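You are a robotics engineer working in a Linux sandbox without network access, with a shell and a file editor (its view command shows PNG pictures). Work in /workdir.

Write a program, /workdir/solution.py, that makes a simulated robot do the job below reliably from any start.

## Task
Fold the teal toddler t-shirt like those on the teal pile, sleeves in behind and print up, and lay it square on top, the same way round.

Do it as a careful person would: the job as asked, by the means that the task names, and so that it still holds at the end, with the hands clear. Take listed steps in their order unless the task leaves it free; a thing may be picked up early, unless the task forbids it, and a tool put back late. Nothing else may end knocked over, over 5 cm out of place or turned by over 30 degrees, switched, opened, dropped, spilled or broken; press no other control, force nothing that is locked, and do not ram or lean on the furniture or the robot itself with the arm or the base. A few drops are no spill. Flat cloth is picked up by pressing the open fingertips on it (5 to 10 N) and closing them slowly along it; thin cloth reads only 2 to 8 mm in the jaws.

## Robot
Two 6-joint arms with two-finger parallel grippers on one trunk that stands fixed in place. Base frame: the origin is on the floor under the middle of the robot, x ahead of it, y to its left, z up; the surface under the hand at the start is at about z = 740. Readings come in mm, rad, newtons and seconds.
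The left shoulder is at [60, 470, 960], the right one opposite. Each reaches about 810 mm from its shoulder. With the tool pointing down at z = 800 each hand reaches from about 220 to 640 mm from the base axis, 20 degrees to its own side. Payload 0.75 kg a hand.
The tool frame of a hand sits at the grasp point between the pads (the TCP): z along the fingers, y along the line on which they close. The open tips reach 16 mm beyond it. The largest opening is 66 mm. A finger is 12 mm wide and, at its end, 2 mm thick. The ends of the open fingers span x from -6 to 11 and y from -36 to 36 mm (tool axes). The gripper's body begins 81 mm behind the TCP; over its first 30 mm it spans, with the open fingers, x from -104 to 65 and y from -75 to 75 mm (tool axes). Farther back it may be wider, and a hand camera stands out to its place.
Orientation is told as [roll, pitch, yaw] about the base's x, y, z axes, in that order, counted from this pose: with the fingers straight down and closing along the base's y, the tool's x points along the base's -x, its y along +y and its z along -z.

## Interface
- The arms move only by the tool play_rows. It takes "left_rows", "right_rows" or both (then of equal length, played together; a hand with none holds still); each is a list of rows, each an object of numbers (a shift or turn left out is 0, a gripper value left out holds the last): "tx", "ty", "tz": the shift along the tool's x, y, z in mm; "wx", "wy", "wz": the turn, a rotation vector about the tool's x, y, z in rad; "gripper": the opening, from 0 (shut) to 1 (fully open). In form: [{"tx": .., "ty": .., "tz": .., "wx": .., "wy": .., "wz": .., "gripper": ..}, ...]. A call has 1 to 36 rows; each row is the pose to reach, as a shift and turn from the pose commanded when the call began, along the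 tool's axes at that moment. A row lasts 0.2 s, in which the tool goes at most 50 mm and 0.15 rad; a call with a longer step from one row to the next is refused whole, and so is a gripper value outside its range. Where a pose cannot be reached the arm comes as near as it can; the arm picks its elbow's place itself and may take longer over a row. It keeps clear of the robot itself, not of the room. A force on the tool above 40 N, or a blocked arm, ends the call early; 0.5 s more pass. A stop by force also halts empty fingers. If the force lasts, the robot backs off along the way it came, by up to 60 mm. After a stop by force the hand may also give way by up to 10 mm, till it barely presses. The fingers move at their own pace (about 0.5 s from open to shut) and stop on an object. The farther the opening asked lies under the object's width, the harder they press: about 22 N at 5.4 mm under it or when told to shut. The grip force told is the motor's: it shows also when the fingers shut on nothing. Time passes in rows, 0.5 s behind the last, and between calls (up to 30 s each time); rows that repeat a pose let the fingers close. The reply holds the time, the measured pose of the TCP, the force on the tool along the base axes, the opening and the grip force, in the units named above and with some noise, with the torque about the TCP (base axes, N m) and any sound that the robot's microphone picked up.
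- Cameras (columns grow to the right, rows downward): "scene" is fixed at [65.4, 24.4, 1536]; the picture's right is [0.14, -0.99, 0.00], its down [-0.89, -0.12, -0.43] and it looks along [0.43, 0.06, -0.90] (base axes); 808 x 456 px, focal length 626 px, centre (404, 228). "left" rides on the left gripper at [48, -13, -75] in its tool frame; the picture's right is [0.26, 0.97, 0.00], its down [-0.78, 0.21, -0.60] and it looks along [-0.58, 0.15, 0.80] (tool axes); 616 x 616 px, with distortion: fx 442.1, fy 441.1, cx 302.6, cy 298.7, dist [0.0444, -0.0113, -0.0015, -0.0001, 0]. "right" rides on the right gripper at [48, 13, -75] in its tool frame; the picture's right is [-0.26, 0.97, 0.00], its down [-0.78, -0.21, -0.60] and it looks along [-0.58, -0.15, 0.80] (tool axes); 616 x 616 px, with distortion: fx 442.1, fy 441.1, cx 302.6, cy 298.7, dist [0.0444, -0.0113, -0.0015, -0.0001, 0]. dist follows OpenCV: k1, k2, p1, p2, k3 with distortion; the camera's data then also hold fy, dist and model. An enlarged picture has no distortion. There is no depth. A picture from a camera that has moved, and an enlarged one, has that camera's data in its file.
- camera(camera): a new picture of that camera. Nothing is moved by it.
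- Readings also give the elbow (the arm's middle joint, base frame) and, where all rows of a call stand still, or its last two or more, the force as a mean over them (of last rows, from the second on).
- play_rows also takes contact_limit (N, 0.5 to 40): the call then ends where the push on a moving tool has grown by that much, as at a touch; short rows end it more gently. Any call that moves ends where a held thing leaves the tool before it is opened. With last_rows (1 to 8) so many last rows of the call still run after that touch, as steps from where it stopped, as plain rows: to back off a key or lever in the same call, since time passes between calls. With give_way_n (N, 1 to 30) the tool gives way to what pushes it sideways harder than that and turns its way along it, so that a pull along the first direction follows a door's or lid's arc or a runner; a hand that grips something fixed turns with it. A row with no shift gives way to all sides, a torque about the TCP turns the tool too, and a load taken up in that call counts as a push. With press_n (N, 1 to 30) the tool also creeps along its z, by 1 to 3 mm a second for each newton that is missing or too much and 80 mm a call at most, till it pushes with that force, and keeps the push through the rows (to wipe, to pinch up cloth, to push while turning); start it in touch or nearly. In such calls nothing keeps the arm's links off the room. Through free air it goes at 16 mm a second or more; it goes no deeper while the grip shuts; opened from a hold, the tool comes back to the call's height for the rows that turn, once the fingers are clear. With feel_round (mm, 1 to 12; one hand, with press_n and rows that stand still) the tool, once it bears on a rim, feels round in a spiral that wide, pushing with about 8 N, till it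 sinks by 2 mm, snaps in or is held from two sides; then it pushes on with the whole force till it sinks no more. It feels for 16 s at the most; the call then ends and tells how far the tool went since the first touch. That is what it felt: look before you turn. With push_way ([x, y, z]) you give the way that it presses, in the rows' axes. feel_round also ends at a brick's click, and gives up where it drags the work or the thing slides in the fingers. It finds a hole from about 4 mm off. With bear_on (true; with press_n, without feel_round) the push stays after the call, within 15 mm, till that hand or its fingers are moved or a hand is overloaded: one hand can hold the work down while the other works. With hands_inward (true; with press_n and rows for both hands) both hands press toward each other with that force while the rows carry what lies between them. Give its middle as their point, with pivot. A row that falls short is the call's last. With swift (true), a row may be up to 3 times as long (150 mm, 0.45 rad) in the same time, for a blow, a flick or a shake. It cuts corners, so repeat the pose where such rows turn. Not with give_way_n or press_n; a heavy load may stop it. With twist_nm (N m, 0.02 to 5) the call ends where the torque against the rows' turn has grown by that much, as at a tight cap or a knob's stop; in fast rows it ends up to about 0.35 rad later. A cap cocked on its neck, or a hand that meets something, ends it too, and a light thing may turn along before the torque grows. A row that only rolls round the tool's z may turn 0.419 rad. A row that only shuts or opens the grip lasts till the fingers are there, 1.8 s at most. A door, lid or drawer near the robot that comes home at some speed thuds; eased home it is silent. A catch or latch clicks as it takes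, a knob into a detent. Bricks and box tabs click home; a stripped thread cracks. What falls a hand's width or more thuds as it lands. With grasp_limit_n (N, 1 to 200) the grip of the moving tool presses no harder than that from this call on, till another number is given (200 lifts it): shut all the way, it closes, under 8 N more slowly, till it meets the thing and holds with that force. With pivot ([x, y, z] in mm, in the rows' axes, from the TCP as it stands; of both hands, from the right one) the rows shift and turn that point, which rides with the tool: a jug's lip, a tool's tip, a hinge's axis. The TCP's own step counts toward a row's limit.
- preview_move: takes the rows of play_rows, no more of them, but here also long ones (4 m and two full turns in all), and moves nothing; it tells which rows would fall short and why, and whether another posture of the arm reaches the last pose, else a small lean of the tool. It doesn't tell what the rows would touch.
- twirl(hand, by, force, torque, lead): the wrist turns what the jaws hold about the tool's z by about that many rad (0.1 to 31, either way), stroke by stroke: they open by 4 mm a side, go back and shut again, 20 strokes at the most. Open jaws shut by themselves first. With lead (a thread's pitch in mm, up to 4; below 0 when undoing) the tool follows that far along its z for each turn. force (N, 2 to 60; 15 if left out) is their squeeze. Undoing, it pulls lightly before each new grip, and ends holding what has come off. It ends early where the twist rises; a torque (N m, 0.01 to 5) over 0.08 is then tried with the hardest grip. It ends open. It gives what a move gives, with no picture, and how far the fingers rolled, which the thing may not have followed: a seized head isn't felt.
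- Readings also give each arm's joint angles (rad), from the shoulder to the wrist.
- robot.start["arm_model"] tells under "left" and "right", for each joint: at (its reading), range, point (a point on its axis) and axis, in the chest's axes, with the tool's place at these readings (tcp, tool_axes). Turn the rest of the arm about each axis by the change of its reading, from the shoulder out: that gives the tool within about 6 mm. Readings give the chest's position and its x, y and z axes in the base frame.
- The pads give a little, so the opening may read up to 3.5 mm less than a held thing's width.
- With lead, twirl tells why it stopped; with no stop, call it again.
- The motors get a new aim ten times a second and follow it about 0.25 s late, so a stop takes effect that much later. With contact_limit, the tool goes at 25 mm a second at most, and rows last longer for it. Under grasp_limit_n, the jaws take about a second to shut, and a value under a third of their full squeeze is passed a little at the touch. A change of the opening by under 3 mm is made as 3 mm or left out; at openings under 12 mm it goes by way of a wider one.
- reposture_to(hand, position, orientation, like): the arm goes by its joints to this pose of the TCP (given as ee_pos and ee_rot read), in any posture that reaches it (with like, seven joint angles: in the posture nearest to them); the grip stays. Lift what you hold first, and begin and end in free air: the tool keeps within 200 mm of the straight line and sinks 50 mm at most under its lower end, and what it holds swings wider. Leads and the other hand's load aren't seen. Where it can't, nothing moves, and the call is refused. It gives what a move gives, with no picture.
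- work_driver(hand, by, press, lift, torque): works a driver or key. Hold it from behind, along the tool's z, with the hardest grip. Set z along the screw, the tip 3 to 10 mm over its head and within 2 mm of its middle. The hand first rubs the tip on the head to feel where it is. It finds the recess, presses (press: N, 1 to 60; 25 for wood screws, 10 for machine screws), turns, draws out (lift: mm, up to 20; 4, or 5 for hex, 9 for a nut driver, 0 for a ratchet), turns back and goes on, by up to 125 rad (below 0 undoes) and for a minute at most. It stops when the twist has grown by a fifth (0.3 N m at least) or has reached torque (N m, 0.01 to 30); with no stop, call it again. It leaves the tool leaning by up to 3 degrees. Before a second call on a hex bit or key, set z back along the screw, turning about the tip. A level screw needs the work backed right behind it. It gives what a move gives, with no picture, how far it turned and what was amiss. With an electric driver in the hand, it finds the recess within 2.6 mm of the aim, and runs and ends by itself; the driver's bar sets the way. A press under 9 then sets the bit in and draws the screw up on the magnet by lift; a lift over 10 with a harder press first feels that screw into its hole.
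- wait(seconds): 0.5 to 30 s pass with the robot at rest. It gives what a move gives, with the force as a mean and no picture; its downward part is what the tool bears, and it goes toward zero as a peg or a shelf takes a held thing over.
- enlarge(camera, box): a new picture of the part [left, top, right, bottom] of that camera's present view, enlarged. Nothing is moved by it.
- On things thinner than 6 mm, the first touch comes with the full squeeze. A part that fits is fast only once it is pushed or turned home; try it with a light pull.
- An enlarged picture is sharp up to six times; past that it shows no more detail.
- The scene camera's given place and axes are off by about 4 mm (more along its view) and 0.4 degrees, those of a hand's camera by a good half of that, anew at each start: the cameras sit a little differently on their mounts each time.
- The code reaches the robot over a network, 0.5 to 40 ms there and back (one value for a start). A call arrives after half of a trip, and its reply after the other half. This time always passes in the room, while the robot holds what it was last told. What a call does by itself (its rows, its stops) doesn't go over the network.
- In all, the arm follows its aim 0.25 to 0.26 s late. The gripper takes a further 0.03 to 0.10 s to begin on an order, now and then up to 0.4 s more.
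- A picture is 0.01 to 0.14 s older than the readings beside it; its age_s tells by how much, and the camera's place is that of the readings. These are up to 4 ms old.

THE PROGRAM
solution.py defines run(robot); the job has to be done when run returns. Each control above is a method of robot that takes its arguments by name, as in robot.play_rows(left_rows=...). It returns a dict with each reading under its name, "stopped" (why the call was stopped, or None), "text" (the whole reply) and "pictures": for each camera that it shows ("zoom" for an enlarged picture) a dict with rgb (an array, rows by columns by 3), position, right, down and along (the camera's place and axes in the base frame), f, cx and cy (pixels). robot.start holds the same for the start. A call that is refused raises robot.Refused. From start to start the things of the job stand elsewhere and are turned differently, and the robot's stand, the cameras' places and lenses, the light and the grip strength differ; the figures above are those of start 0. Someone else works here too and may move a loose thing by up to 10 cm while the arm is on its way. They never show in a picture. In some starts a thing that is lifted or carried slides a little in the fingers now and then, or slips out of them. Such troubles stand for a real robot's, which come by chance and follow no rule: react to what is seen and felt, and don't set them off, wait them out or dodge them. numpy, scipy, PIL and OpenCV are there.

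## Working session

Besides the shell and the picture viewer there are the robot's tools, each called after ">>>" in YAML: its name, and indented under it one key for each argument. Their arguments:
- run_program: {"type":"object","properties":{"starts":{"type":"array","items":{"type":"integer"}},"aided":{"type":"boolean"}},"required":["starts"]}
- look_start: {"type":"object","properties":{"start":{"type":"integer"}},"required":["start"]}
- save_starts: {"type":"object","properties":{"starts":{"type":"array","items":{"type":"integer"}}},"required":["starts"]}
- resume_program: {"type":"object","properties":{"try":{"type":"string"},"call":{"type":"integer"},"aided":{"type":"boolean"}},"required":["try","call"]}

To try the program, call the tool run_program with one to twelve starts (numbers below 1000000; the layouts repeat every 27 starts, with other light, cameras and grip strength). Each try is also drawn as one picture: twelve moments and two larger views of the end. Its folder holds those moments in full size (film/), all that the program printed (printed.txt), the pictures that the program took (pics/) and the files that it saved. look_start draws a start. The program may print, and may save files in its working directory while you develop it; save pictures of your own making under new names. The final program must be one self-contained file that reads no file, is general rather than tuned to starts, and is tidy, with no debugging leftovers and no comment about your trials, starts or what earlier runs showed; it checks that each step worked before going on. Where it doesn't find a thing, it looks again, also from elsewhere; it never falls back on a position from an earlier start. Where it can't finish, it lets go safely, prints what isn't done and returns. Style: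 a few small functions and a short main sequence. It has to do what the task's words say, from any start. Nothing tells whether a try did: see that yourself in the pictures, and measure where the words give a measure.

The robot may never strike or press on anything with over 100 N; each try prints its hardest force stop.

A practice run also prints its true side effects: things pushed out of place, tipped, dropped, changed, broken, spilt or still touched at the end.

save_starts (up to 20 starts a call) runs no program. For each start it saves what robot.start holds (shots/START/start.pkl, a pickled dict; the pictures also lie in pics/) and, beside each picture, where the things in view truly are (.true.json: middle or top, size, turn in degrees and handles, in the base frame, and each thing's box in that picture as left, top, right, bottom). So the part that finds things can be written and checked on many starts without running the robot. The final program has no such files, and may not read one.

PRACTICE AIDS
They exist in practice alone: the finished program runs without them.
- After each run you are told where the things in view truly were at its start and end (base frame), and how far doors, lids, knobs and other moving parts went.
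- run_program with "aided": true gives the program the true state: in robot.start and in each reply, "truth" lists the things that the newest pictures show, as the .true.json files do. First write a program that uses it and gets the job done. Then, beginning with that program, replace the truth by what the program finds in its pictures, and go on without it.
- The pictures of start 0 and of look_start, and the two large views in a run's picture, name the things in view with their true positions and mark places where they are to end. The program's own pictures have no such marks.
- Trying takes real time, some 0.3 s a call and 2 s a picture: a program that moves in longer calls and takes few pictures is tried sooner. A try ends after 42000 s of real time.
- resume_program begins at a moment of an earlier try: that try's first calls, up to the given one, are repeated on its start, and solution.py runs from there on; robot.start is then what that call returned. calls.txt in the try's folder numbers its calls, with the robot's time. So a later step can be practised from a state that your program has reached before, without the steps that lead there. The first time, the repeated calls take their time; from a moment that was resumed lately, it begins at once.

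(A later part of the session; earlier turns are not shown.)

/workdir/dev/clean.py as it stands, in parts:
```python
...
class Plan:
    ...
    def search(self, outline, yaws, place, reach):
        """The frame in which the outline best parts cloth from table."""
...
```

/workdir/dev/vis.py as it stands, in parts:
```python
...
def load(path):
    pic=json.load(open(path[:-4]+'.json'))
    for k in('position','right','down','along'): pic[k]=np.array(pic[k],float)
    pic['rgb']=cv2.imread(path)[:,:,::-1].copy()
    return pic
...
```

View /workdir/m.png

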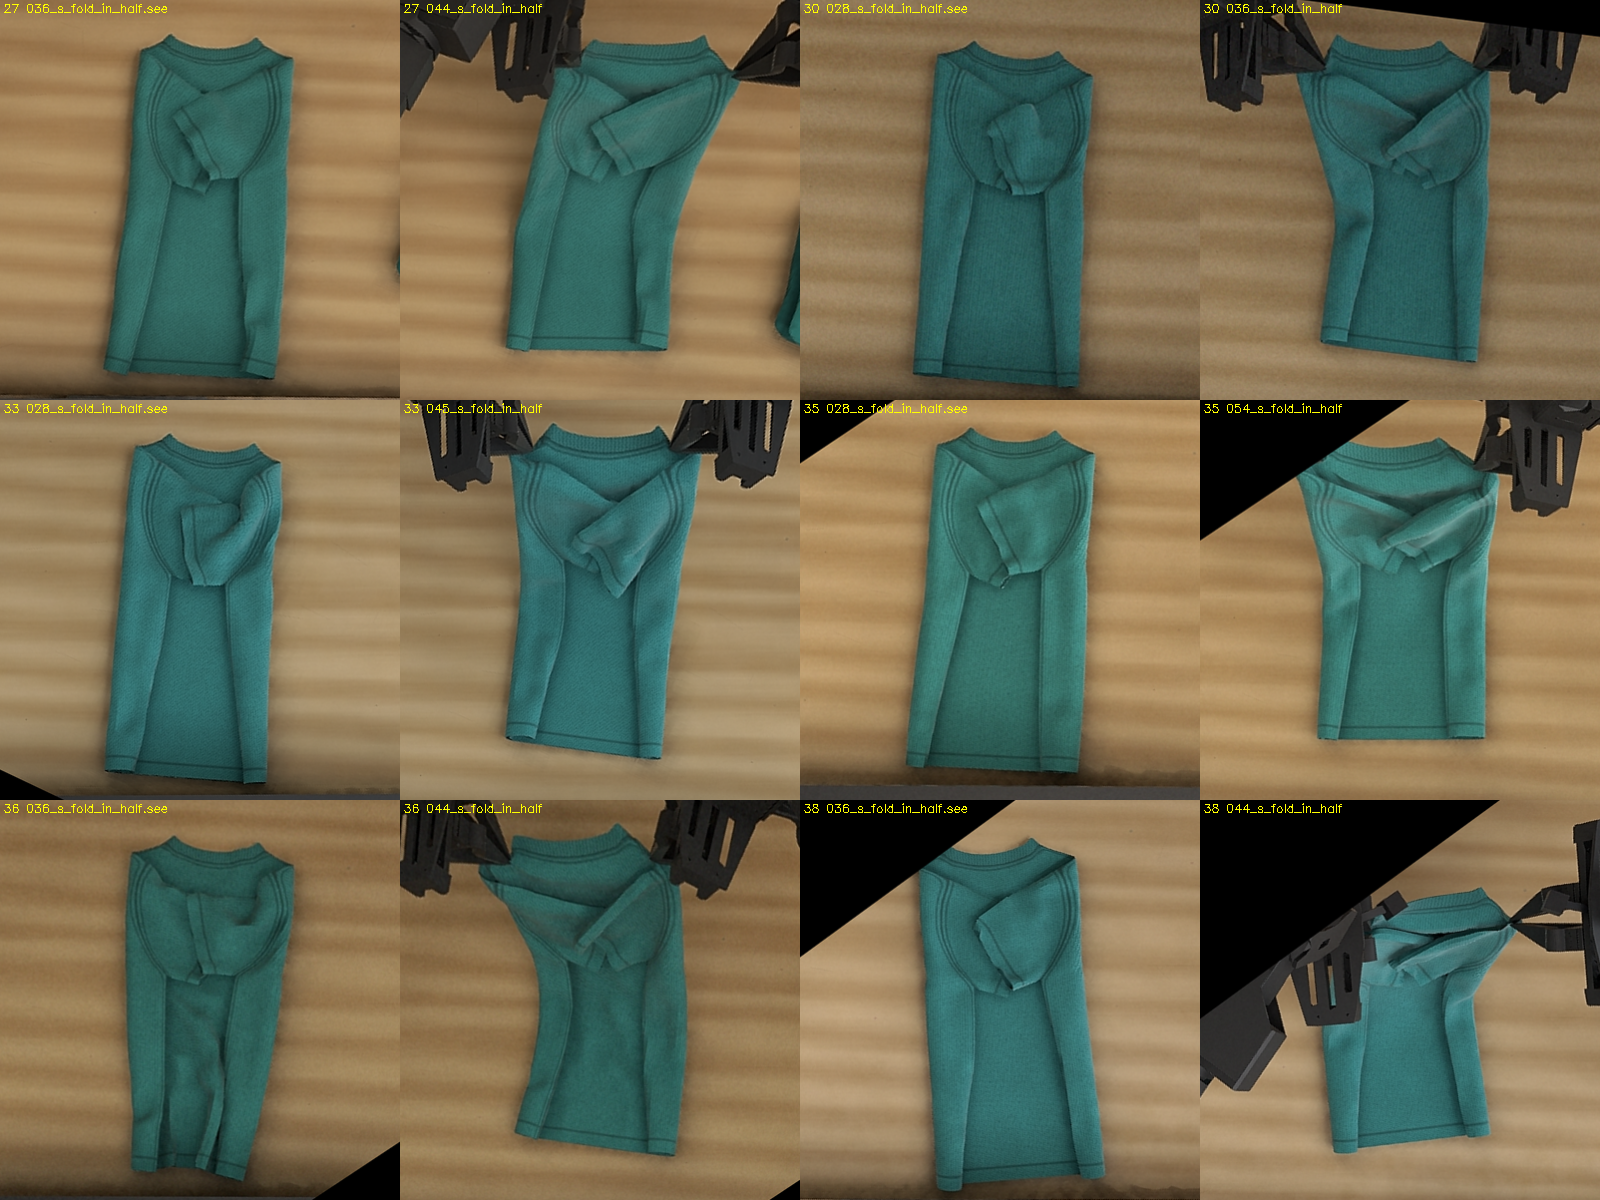

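```bash
cd /workdir; for s in 27 28 29 30 31 32 33 35 36 38; do echo == $s; grep -B1 -A5 -E 'pic scene fold_in_half ' runs/025_start$s/log.txt | tail -7 | cut -c1-190 | grep -v find; done
```

```text
== 27
#43 t=65.8 fold_in_half L [546  83 950] e=[ -3   0 -21] F=[-8  4 -7] g=1.9/14 R [537 -67 950] e=[ -4   0 -21] F=[-2 -1 -6] g=2.7/15  
#44 pic scene fold_in_half teal t:[464.0, 20.0, 813.0],None c=[[305.0, -35.0, 746.0], [294.0, 103.0, 755.0]] n=[560.0, 23.0, 942.0] folded:[377.0, -301.0, 770.0],-104.0 folded:[381.0, -298.0
   edge 2.8
#45 t=69.9 fold_in_half L [318  97 762] e=[6 1 0] F=[ 6 -5  1] g=1.9/14 R [309 -54 762] e=[ 4  3 10] F=[2 1 4] g=2.7/15  
#46 t=71.8 fold_in_half L [289 111 820] e=[  0   6 -11] F=[ 4 -4 -7] g=21.9/0 R [278 -64 820] e=[ -2  -3 -13] F=[ 0  0 -7] g=21.9/0  
#48 pic scene fold_in_half.see_bundle.see teal t:[392.0, 25.0, 754.0],None c=[[296.0, -30.0, 746.0], [292.0, 113.0, 756.0]] n=[301.0, 39.0, 747.0] folded:[377.0, -301.0, 770.0],-104.0 folded
== 28
#43 t=74.1 fold_in_half L [530  76 950] e=[ 0 -1 -3] F=[-20  13  -6] g=3.0/29 R [535 -69 950] e=[ -2   1 -13] F=[-9 -6 -6] g=2.0/17  
#44 pic scene fold_in_half teal t:[465.0, 0.0, 820.0],None c=[[320.0, -67.0, 747.0], [299.0, 71.0, 749.0]] n=[555.0, 1.0, 940.0] folded:[320.0, -409.0, 770.0],-94.0 folded:[325.0, -404.0, 75
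   edge -25.8
#45 t=78.5 fold_in_half L [266  67 762] e=[ 6 -4  7] F=[ 3 -3  4] g=3.0/29 R [271 -79 762] e=[6 3 8] F=[3 2 4] g=2.0/16  
#46 t=81.3 fold_in_half L [235  78 820] e=[ -1   5 -13] F=[-1  2 -8] g=22.1/0 R [241 -92 820] e=[  0  -4 -12] F=[ 0 -2 -8] g=21.8/0  
#48 pic scene fold_in_half.see_bundle.see teal t:[358.0, -5.0, 754.0],None c=[[296.0, -69.0, 746.0], [273.0, 72.0, 749.0]] n=[249.0, -16.0, 742.0] folded:[320.0, -409.0, 770.0],-94.0 folded:
== 29
#35 t=51.0 fold_in_half L [556  76 950] e=[ -2  -1 -21] F=[-6  4 -7] g=2.4/34 R [551 -66 950] e=[ -2   1 -18] F=[-4 -2 -6] g=2.0/16  
#36 pic scene fold_in_half teal t:[476.0, 3.0, 811.0],None c=[[315.0, -61.0, 746.0], [314.0, 82.0, 747.0]] n=[567.0, -2.0, 931.0] folded:[424.0, -363.0, 770.0],-79.0 folded:[429.0, -354.0, 7
   edge 3.6
#37 t=55.2 fold_in_half L [312  85 762] e=[ 4 -1  0] F=[ 5 -6  1] g=2.4/32 R [307 -58 762] e=[4 4 7] F=[2 1 4] g=2.0/16  
#38 t=57.6 fold_in_half L [283  98 820] e=[ -2   4 -13] F=[ 2 -4 -6] g=22.4/0 R [277 -69 820] e=[ -2  -3 -11] F=[ 0 -1 -6] g=22.1/0  
#40 pic scene fold_in_half.see_bundle.see teal t:[384.0, 13.0, 754.0],None c=[[297.0, -64.0, 747.0], [282.0, 78.0, 745.0]] n=[288.0, 13.0, 748.0] folded:[424.0, -363.0, 770.0],-79.0 folded:[
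== 30
#35 t=52.1 fold_in_half L [549  73 950] e=[ -3   0 -22] F=[-4  2 -8] g=2.3/24 R [540 -79 950] e=[-1  1 -1] F=[-22 -13  -6] g=1.6/9  
#36 pic scene fold_in_half teal t:[472.0, 2.0, 819.0],None c=[[301.0, -61.0, 750.0], [329.0, 92.0, 746.0]] n=[557.0, 4.0, 951.0]
   edge -4.8
#37 t=56.4 fold_in_half L [314  88 762] e=[ 3 -2  5] F=[ 5 -5  3] g=2.2/24 R [304 -64 762] e=[5 1 5] F=[3 3 4] g=1.6/8  
#38 t=58.3 fold_in_half L [285 102 820] e=[ -3   4 -10] F=[-2  3 -7] g=22.2/0 R [274 -74 820] e=[ -2  -6 -14] F=[-2 -3 -6] g=21.7/0  
#40 pic scene fold_in_half.see_bundle.see teal t:[398.0, 11.0, 753.0],None c=[[304.0, -73.0, 755.0], [313.0, 90.0, 746.0]] n=[299.0, 20.0, 748.0] folded:[339.0, -520.0, 770.0],-61.0 folded:[
== 31
#39 t=67.8 fold_in_half L [529  82 950] e=[-2 -3 -4] F=[-19  12  -6] g=2.9/20 R [545 -76 950] e=[ -1   0 -16] F=[-7 -4 -7] g=1.8/20  
#40 pic scene fold_in_half teal t:[467.0, -10.0, 817.0],None c=[[318.0, -102.0, 753.0], [299.0, 51.0, 747.0]] n=[562.0, 10.0, 940.0] folded:[357.0, -430.0, 770.0],-92.0 folded:[363.0, -425.0
   edge -7.5
#41 t=72.0 fold_in_half L [284  58 762] e=[ 6 -3 10] F=[ 3 -2  4] g=2.9/20 R [ 300 -100  762] e=[ 3 -1  0] F=[5 5 0] g=1.8/20  
#42 t=74.4 fold_in_half L [253  67 820] e=[ -1   5 -13] F=[ 2 -1 -8] g=22.0/0 R [ 271 -115  820] e=[ -3  -4 -13] F=[-1 -2 -8] g=22.0/0  
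#44 pic scene fold_in_half.see_bundle.see teal t:[366.0, -22.0, 753.0],None c=[[292.0, -116.0, 753.0], [269.0, 37.0, 746.0]] n=[266.0, -18.0, 743.0] folded:[357.0, -430.0, 770.0],-92.0 folde
== 32
#35 t=51.5 fold_in_half L [541  86 950] e=[-2 -2 -1] F=[-18  10  -5] g=3.0/28 R [546 -67 950] e=[  0   1 -19] F=[-9 -4 -7] g=2.3/33  
#36 pic scene fold_in_half teal t:[475.0, 20.0, 817.0],None c=[[318.0, -63.0, 756.0], [312.0, 94.0, 747.0]] n=[554.0, 32.0, 929.0] folded:[454.0, -430.0, 770.0],-81.0 folded:[459.0, -420.0, 
   edge -19.3
#37 t=55.9 fold_in_half L [275  77 762] e=[ 6 -3  8] F=[ 3 -2  5] g=3.0/28 R [280 -76 762] e=[5 4 7] F=[4 4 3] g=2.3/33  
#38 t=57.8 fold_in_half L [245  88 820] e=[ -3   5 -11] F=[ 0  1 -8] g=22.1/0 R [251 -89 820] e=[ -2  -6 -11] F=[-1 -2 -7] g=22.4/0  
#40 pic scene fold_in_half.see_bundle.see teal t:[357.0, 5.0, 753.0],None c=[[272.0, -66.0, 749.0], [303.0, 99.0, 746.0]] n=[251.0, 19.0, 742.0] folded:[454.0, -430.0, 770.0],-81.0 folded:[4
== 33
#44 t=61.6 fold_in_half L [550  67 950] e=[ -4   1 -25] F=[ 1 -3 -7] g=2.0/15 R [537 -80 950] e=[-2  2 -9] F=[-15  -9  -6] g=1.7/24  
#45 pic scene fold_in_half teal t:[462.0, -10.0, 814.0],None c=[[291.0, -70.0, 747.0], [317.0, 71.0, 747.0]] n=[550.0, -11.0, 937.0] folded:[439.0, -407.0, 770.0],-62.0 folded:[440.0, -399.0
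   edge 11.0
#46 t=65.6 fold_in_half L [331  88 762] e=[ 0 -1  2] F=[ 6 -7  0] g=2.0/15 R [318 -59 762] e=[7 1 9] F=[3 3 4] g=1.7/24  
#47 t=67.5 fold_in_half L [303 102 820] e=[ -4   3 -11] F=[ 2 -2 -7] g=22.0/0 R [287 -68 820] e=[ -1  -6 -16] F=[-1 -1 -7] g=21.7/0  
#49 pic scene fold_in_half.see_bundle.see teal t:[404.0, 6.0, 754.0],None c=[[306.0, -76.0, 746.0], [312.0, 67.0, 746.0]] n=[304.0, 11.0, 749.0] folded:[439.0, -407.0, 770.0],-62.0 folded:[4
== 35
#53 t=80.4 fold_in_half L [536  89 950] e=[ -2   0 -16] F=[-6  4 -6] g=2.0/15 R [530 -67 950] e=[ -3   2 -12] F=[-14 -10  -7] g=2.0/12  
#54 pic scene fold_in_half teal t:[458.0, 16.0, 814.0],None c=[[298.0, -34.0, 753.0], [294.0, 99.0, 751.0]] n=[547.0, 22.0, 938.0] folded:[368.0, -359.0, 770.0],-86.0 folded:[374.0, -353.0, 
   edge 0.8
#55 t=84.6 fold_in_half L [290  99 762] e=[ 4 -3  6] F=[ 2 -1  4] g=2.0/15 R [284 -57 762] e=[6 3 8] F=[3 3 5] g=2.0/12  
#56 t=86.9 fold_in_half L [260 112 820] e=[-1  5 -9] F=[ 0  1 -6] g=21.9/0 R [253 -68 820] e=[ -2  -6 -12] F=[-1 -2 -8] g=21.9/0  
#58 pic scene fold_in_half.see_bundle.see teal t:[380.0, 20.0, 753.0],None c=[[283.0, -32.0, 753.0], [287.0, 113.0, 757.0]] n=[275.0, 30.0, 745.0] folded:[368.0, -359.0, 770.0],-86.0 folded:
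== 36
#43 t=71.4 fold_in_half L [547  76 950] e=[ -2  -1 -19] F=[-7  4 -7] g=2.1/20 R [528 -71 950] e=[-2  3 -1] F=[-15 -10  -4] g=2.3/25  
#44 pic scene fold_in_half teal t:[465.0, -7.0, 818.0],None c=[[300.0, -71.0, 747.0], [313.0, 77.0, 757.0]] n=[551.0, 14.0, 943.0] folded:[463.0, -377.0, 770.0],-70.0 folded:[466.0, -366.0, 
   edge -9.8
#45 t=75.6 fold_in_half L [308 107 762] e=[6 0 1] F=[ 5 -5  1] g=1.8/19 R [289 -41 762] e=[4 2 9] F=[2 1 5] g=2.3/25  
#46 t=77.5 fold_in_half L [279 123 820] e=[ -1   6 -14] F=[-1  2 -7] g=21.9/0 R [257 -49 820] e=[ -2  -5 -13] F=[ 1 -1 -8] g=22.3/0  
#48 pic scene fold_in_half.see_bundle.see teal t:[384.0, 16.0, 754.0],None c=[[306.0, -79.0, 747.0], [290.0, 71.0, 755.0]] n=[281.0, 52.0, 749.0] folded:[463.0, -377.0, 770.0],-70.0 folded:[
== 38
#43 t=70.0 fold_in_half L [540  80 950] e=[ -2   0 -15] F=[-9  5 -6] g=2.2/20 R [552 -73 950] e=[ -2   0 -23] F=[-1 -1 -6] g=2.6/20  
#44 pic scene fold_in_half teal t:[469.0, 8.0, 812.0],None c=[[312.0, -81.0, 747.0], [293.0, 69.0, 747.0]] n=[571.0, 16.0, 929.0] folded:[446.0, -387.0, 770.0],-96.0 folded:[451.0, -383.0, 7
   edge 0.9
#45 t=74.3 fold_in_half L [295  61 762] e=[ 5 -1  6] F=[ 3 -1  5] g=2.2/20 R [306 -92 762] e=[3 2 3] F=[4 3 1] g=2.4/33  
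#46 t=76.7 fold_in_half L [264  71 820] e=[  0   5 -15] F=[ 0  0 -7] g=22.3/0 R [ 277 -106  820] e=[ -2  -3 -10] F=[ 0 -2 -6] g=22.4/0  
#48 pic scene fold_in_half.see_bundle.see teal t:[371.0, -12.0, 753.0],None c=[[278.0, -82.0, 747.0], [283.0, 71.0, 747.0]] n=[273.0, -8.0, 747.0] folded:[446.0, -387.0, 770.0],-96.0 folded:
```

```bash
cd /workdir; python3 - <<'E'
import pickle,numpy as np,glob,re
st=pickle.load(open('shots/0/start.pkl','rb'))
print(np.degrees(st['arm_model']['left']['range']).round(), np.degrees(st['arm_model']['right']['range']).round())
for d in sorted(glob.glob('runs/03[34]_*')):
    L=open(d+'/log.txt').read().split('\n'); out=[]; last=None; pend=None
    for l in L:
        m=re.search(r'find (.*?) \[.*exp \[(.*?)\] (\S+) -> \[(.*?)\] (\S+)',l)
        if m and 'pile' not in m[1]:
            e=np.array(m[2].split(),float); f=np.array(m[4].split(),float)
            if pend:
                out.append(f"{pend[0][:6]} {(e-pend[1]).round().astype(int)}/{(float(m[3])-pend[2]+180)%360-180:.0f} miss {(f-e).astype(int)}/{(float(m[5])-float(m[3])+180)%360-180:.0f}"); pend=None
            last=(f,float(m[5]))
        m=re.search(r't=\S+ (centre|turn_round).slide',l)
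        if m: pend=(m[1],*last)
    print(d[-3:],' | '.join(out))
E
```

```text
[[-175.  175.]
 [-104.   70.]
 [   0.    0.]
 [   2.  178.]
 [-175.  175.]
 [-105.  126.]
 [-175.  175.]] [[-175.  175.]
 [-104.   70.]
 [   0.    0.]
 [   2.  178.]
 [-175.  175.]
 [-105.  126.]
 [-175.  175.]]
189 centre [0 0]/-0 miss [0 0]/0 | centre [ 31 -74]/8 miss [-6  4]/-1 | centre [0 0]/0 miss [ 0 -1]/-0 | centre [40 -4]/2 miss [-10  -2]/-0 | turn_r [0 0]/-0 miss [ 0 -1]/0 | turn_r [-162   52]/-0 miss [ 2 -1]/-0 | turn_r [0 0]/0 miss [ 0 -1]/-1 | turn_r [-2  2]/87 miss [0 2]/-5 | turn_r [0 0]/-0 miss [-2 -1]/3 | turn_r [-23  71]/88 miss [2 4]/-3
190 centre [0 0]/-0 miss [0 0]/0 | centre [ 32 -63]/-2 miss [-5  4]/-1 | centre [0 0]/-0 miss [ 0 -1]/-0 | centre [37 -8]/1 miss [-7 -1]/0 | turn_r [0 0]/0 miss [0 0]/0 | turn_r [-179   55]/0 miss [ 3 -1]/-2 | turn_r [0 0]/0 miss [ 0 -1]/-1 | turn_r [-3  2]/83 miss [ 0 -3]/1 | turn_r [0 0]/0 miss [0 0]/-1 | turn_r [-25  75]/83 miss [-2 -2]/-1
191 centre [0 0]/-0 miss [0 0]/0 | centre [  9 -47]/2 miss [-4  4]/-1 | centre [0 0]/-0 miss [1 2]/1 | centre [40  4]/2 miss [-7  0]/0 | turn_r [0 0]/0 miss [0 1]/0 | turn_r [-165   52]/-0 miss [3 0]/-1 | turn_r [0 0]/-0 miss [0 1]/1 | turn_r [-3 -1]/84 miss [8 4]/-1 | turn_r [0 0]/-0 miss [0 2]/1 | turn_r [-33  66]/84 miss [12  5]/-1
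192 centre [0 0]/-0 miss [0 1]/0 | centre [26 64]/4 miss [-2 -4]/0 | centre [0 0]/0 miss [0 0]/-0 | centre [37  0]/-1 miss [-4 -2]/0 | turn_r [0 0]/-0 miss [0 1]/0 | turn_r [-173   50]/-0 miss [-4 -9]/-4 | turn_r [0 0]/-0 miss [0 1]/-1 | turn_r [4 8]/88 miss [ -5 -10]/-2 | turn_r [0 0]/0 miss [0 1]/-0 | turn_r [-20  81]/88 miss [  2 -10]/-5
193 centre [0 0]/0 miss [ 0 -1]/-0 | centre [ 17 -31]/-3 miss [-7  5]/-0 | centre [0 0]/0 miss [1 0]/0 | centre [ 36 -19]/-2 miss [-5  5]/1 | turn_r [0 0]/-0 miss [0 0]/0 | turn_r [-169   40]/-0 miss [-1  0]/1 | turn_r [0 0]/-0 miss [-1  0]/0 | turn_r [2 0]/83 miss [ 1 -8]/1 | turn_r [0 0]/-0 miss [0 0]/0 | turn_r [-26  80]/82 miss [ 5 -7]/3
194 centre [0 0]/0 miss [ 0 -1]/-0 | centre [ 21 -34]/6 miss [-4  1]/-2 | centre [0 0]/-0 miss [1 2]/1 | centre [33 -2]/2 miss [-5  1]/0 | turn_r [0 0]/0 miss [0 0]/0 | turn_r [-170   50]/-0 miss [ 2 -4]/-1 | turn_r [0 0]/-0 miss [0 0]/-1 | turn_r [-2  4]/87 miss [  4 -11]/0 | turn_r [0 0]/-0 miss [0 1]/0 | turn_r [-29  82]/85 miss [  1 -11]/-1
195 centre [0 0]/0 miss [0 0]/-0 | centre [55 45]/9 miss [-17 -10]/-3 | centre [0 0]/0 miss [3 7]/3 | centre [8 3]/0 miss [-8 -3]/-2 | centre [0 0]/0 miss [1 4]/1 | centre [43  2]/1 miss [-7  0]/-0 | turn_r [0 0]/0 miss [0 0]/0 | turn_r [-154   52]/-0 miss [5 0]/-2 | turn_r [0 0]/-0 miss [-2  0]/2 | turn_r [-3  0]/85 miss [-8 -4]/3 | turn_r [0 0]/0 miss [0 3]/0 | turn_r [-17  73]/83 miss [-9 -3]/1
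196 centre [0 0]/0 miss [0 0]/-0 | centre [  16 -151]/-18 miss [-2 -1]/-1 | centre [0 0]/0 miss [ 0 -2]/-1 | centre [31  2]/2 miss [-7 -2]/-1 | turn_r [0 0]/0 miss [-1  0]/-0 | turn_r [-168   54]/0 miss [2 1]/-2 | turn_r [0 0]/-0 miss [-1 -1]/0 | turn_r [-1  0]/87 miss [-7 -3]/2 | turn_r [0 0]/0 miss [0 3]/-1 | turn_r [-18  72]/84 miss [-7 -3]/0
197 centre [0 0]/0 miss [1 1]/-0 | centre [ 38 -46]/10 miss [-3 -5]/-2 | centre [0 0]/0 miss [ 1 -2]/-1 | centre [ 43 -20]/-6 miss [-4  0]/-1 | turn_r [0 0]/-0 miss [ 0 -2]/-1 | turn_r [-169   48]/1 miss [ 0 -7]/-1 | turn_r [0 0]/-0 miss [0 2]/-3 | turn_r [0 5]/88 miss [ 7 -8]/-2 | turn_r [0 0]/0 miss [ 0 -4]/1 | turn_r [-32  84]/85 miss [ 11 -11]/-4
198 centre [0 0]/-0 miss [0 0]/0 | centre [ 33 -44]/22 miss [-3 -1]/-5 | centre [0 0]/0 miss [ 1 -3]/-1 | centre [-9  4]/6 miss [-3  2]/-1
199 centre [0 0]/-0 miss [1 0]/0 | centre [ 22 -76]/-20 miss [-6  0]/0 | centre [0 0]/0 miss [0 0]/-0 | centre [45 -4]/-2 miss [-2  4]/0 | turn_r [0 0]/0 miss [ 1 -2]/-1 | turn_r [-179   50]/1 miss [-2  0]/1 | turn_r [0 0]/-0 miss [ 1 -2]/-2 | turn_r [1 2]/87 miss [12  9]/0 | turn_r [0 0]/-0 miss [-2  0]/1 | turn_r [-35  63]/83 miss [15 13]/3
200 centre [0 0]/0 miss [ 0 -1]/-0 | centre [  22 -123]/-2 miss [-6  3]/-1 | centre [0 0]/-0 miss [0 3]/2 | centre [35 -6]/1 miss [-5  1]/1 | turn_r [0 0]/-0 miss [0 2]/1 | turn_r [-170   47]/-1 miss [3 0]/0 | turn_r [0 0]/0 miss [0 0]/-1 | turn_r [-3  0]/86 miss [10  0]/-0 | turn_r [0 0]/0 miss [0 1]/-0 | turn_r [-35  71]/84 miss [ 9 -4]/1
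216 centre [0 0]/0 miss [-1  0]/-0 | centre [ 50 -81]/8 miss [-5 -1]/-2 | centre [0 0]/0 miss [ 0 -2]/-1 | centre [39  2]/1 miss [-7 -3]/-2 | turn_r [0 0]/-0 miss [ 0 -1]/1 | turn_r [-161   54]/-1 miss [ 3 -2]/-1 | turn_r [0 0]/0 miss [-2  0]/-0 | turn_r [-1  2]/86 miss [ 2 17]/-4 | turn_r [0 0]/-0 miss [1 3]/0 | turn_r [-28  52]/90 miss [ 8 16]/-3
217 centre [0 0]/0 miss [0 0]/0 | centre [ 48 -72]/-2 miss [-4  1]/-1 | centre [0 0]/-0 miss [0 0]/0 | centre [30  1]/-0 miss [-6  1]/0 | turn_r [0 0]/0 miss [ 0 -1]/-0 | turn_r [0 1]/0 miss [-13   8]/5 | turn_r [0 0]/0 miss [0 0]/0 | turn_r [-153   42]/-0 miss [ 1 -2]/2 | turn_r [0 0]/-0 miss [ 1 -2]/0 | turn_r [-2  4]/81 miss [8 4]/1 | turn_r [0 0]/0 miss [-1  1]/1 | turn_r [-32  67]/79 miss [9 5]/-0
218 centre [0 0]/-0 miss [0 0]/0 | centre [ 31 -41]/2 miss [-5  2]/-1 | centre [0 0]/0 miss [0 0]/-0 | centre [47 -7]/1 miss [-7  1]/-0 | turn_r [0 0]/0 miss [0 0]/0 | turn_r [-162   49]/-0 miss [ 2 -3]/0 | turn_r [0 0]/-0 miss [ 0 -2]/-0 | turn_r [-2  5]/86 miss [-4  5]/-0 | turn_r [0 0]/0 miss [-1  1]/-1 | turn_r [-20  66]/86 miss [0 5]/1
219 centre [0 0]/0 miss [0 0]/-0 | centre [47 63]/4 miss [-5 -5]/-0 | centre [0 0]/-0 miss [0 1]/1 | centre [43  7]/1 miss [-8 -2]/-0 | turn_r [0 0]/0 miss [0 0]/-1 | turn_r [-162   52]/1 miss [3 0]/-2 | turn_r [0 0]/-0 miss [0 0]/1 | turn_r [-3  0]/85 miss [-3 -4]/-2 | turn_r [0 0]/-0 miss [0 2]/1 | turn_r [-22  74]/87 miss [ 3 -1]/-3
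220 centre [0 0]/-0 miss [0 0]/0 | centre [ 43 -34]/-3 miss [-13  11]/4 | centre [0 0]/-0 miss [0 1]/0 | centre [45 -3]/-2 miss [-9  2]/-0 | turn_r [0 0]/-0 miss [0 0]/1 | turn_r [-164   48]/-1 miss [ 3 -1]/1 | turn_r [0 0]/0 miss [-2  1]/-0 | turn_r [-1  0]/84 miss [-2  2]/2 | turn_r [0 0]/-0 miss [0 2]/0 | turn_r [-23  68]/83 miss [-2  7]/3
221 centre [0 0]/0 miss [0 0]/-0 | centre [ 47 -40]/6 miss [-5  3]/-1 | centre [0 0]/-0 miss [0 2]/0 | centre [32 -2]/4 miss [-4 -2]/-2 | turn_r [0 0]/0 miss [1 1]/-1 | turn_r [-164   53]/1 miss [ 3 -2]/-1 | turn_r [0 0]/-0 miss [-1 -1]/0 | turn_r [-2  3]/87 miss [5 7]/-3 | turn_r [0 0]/0 miss [0 6]/-1 | turn_r [-30  59]/91 miss [0 5]/-3
222 centre [0 0]/0 miss [0 0]/0 | centre [63 42]/9 miss [-5  0]/0 | centre [0 0]/0 miss [1 2]/0 | centre [41 -3]/-2 miss [-2  1]/0 | turn_r [0 0]/-0 miss [0 0]/0 | turn_r [-180   47]/-0 miss [-5 -8]/-4 | turn_r [0 0]/0 miss [-1  0]/-1 | turn_r [6 8]/87 miss [ 1 -6]/5 | turn_r [0 0]/-0 miss [-1 -1]/1 | turn_r [-25  79]/81 miss [ 3 -5]/4
223 centre [0 0]/-0 miss [0 0]/0 | centre [  32 -165]/-18 miss [-8  4]/-1
224 centre [0 0]/-0 miss [0 0]/0 | centre [ 57 -49]/11 miss [-6 -3]/-1 | centre [0 0]/-0 miss [0 2]/1 | centre [41 -1]/-1 miss [-3  0]/-0 | turn_r [0 0]/0 miss [ 0 -1]/-0 | turn_r [-184   54]/0 miss [-7 -1]/-1 | turn_r [0 0]/-0 miss [-1 -1]/0 | turn_r [8 2]/86 miss [ 3 -3]/-0 | turn_r [0 0]/0 miss [0 0]/-1 | turn_r [-28  75]/86 miss [10 -2]/1
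225 centre [0 0]/0 miss [1 0]/-0 | centre [ 48 -54]/22 miss [-2  4]/-4 | centre [0 0]/-0 miss [2 6]/3 | centre [30 -6]/7 miss [-3 -5]/-3 | turn_r [0 0]/-0 miss [0 0]/1 | turn_r [-168   53]/-1 miss [ 4 -4]/-0 | turn_r [0 0]/0 miss [ 0 -1]/-0 | turn_r [-4  5]/88 miss [13 12]/-5 | turn_r [0 0]/0 miss [-1  1]/0 | turn_r [-37  59]/93 miss [17 12]/-3
226 centre [0 0]/0 miss [0 0]/-0 | centre [ 34 -76]/-20 miss [-10   5]/1 | centre [0 0]/0 miss [-1 -2]/-1 | centre [ 40 -11]/-4 miss [-8  5]/1 | turn_r [0 0]/0 miss [0 0]/-0 | turn_r [-175   46]/0 miss [ 3 -5]/-2 | turn_r [0 0]/0 miss [ 0 -1]/0 | turn_r [-3  6]/84 miss [18  1]/3 | turn_r [0 0]/-0 miss [ 0 -2]/0 | turn_r [-43  73]/81 miss [17  3]/1
227 centre [0 0]/0 miss [1 0]/-0 | centre [  39 -120]/-3 miss [11  2]/-4
```

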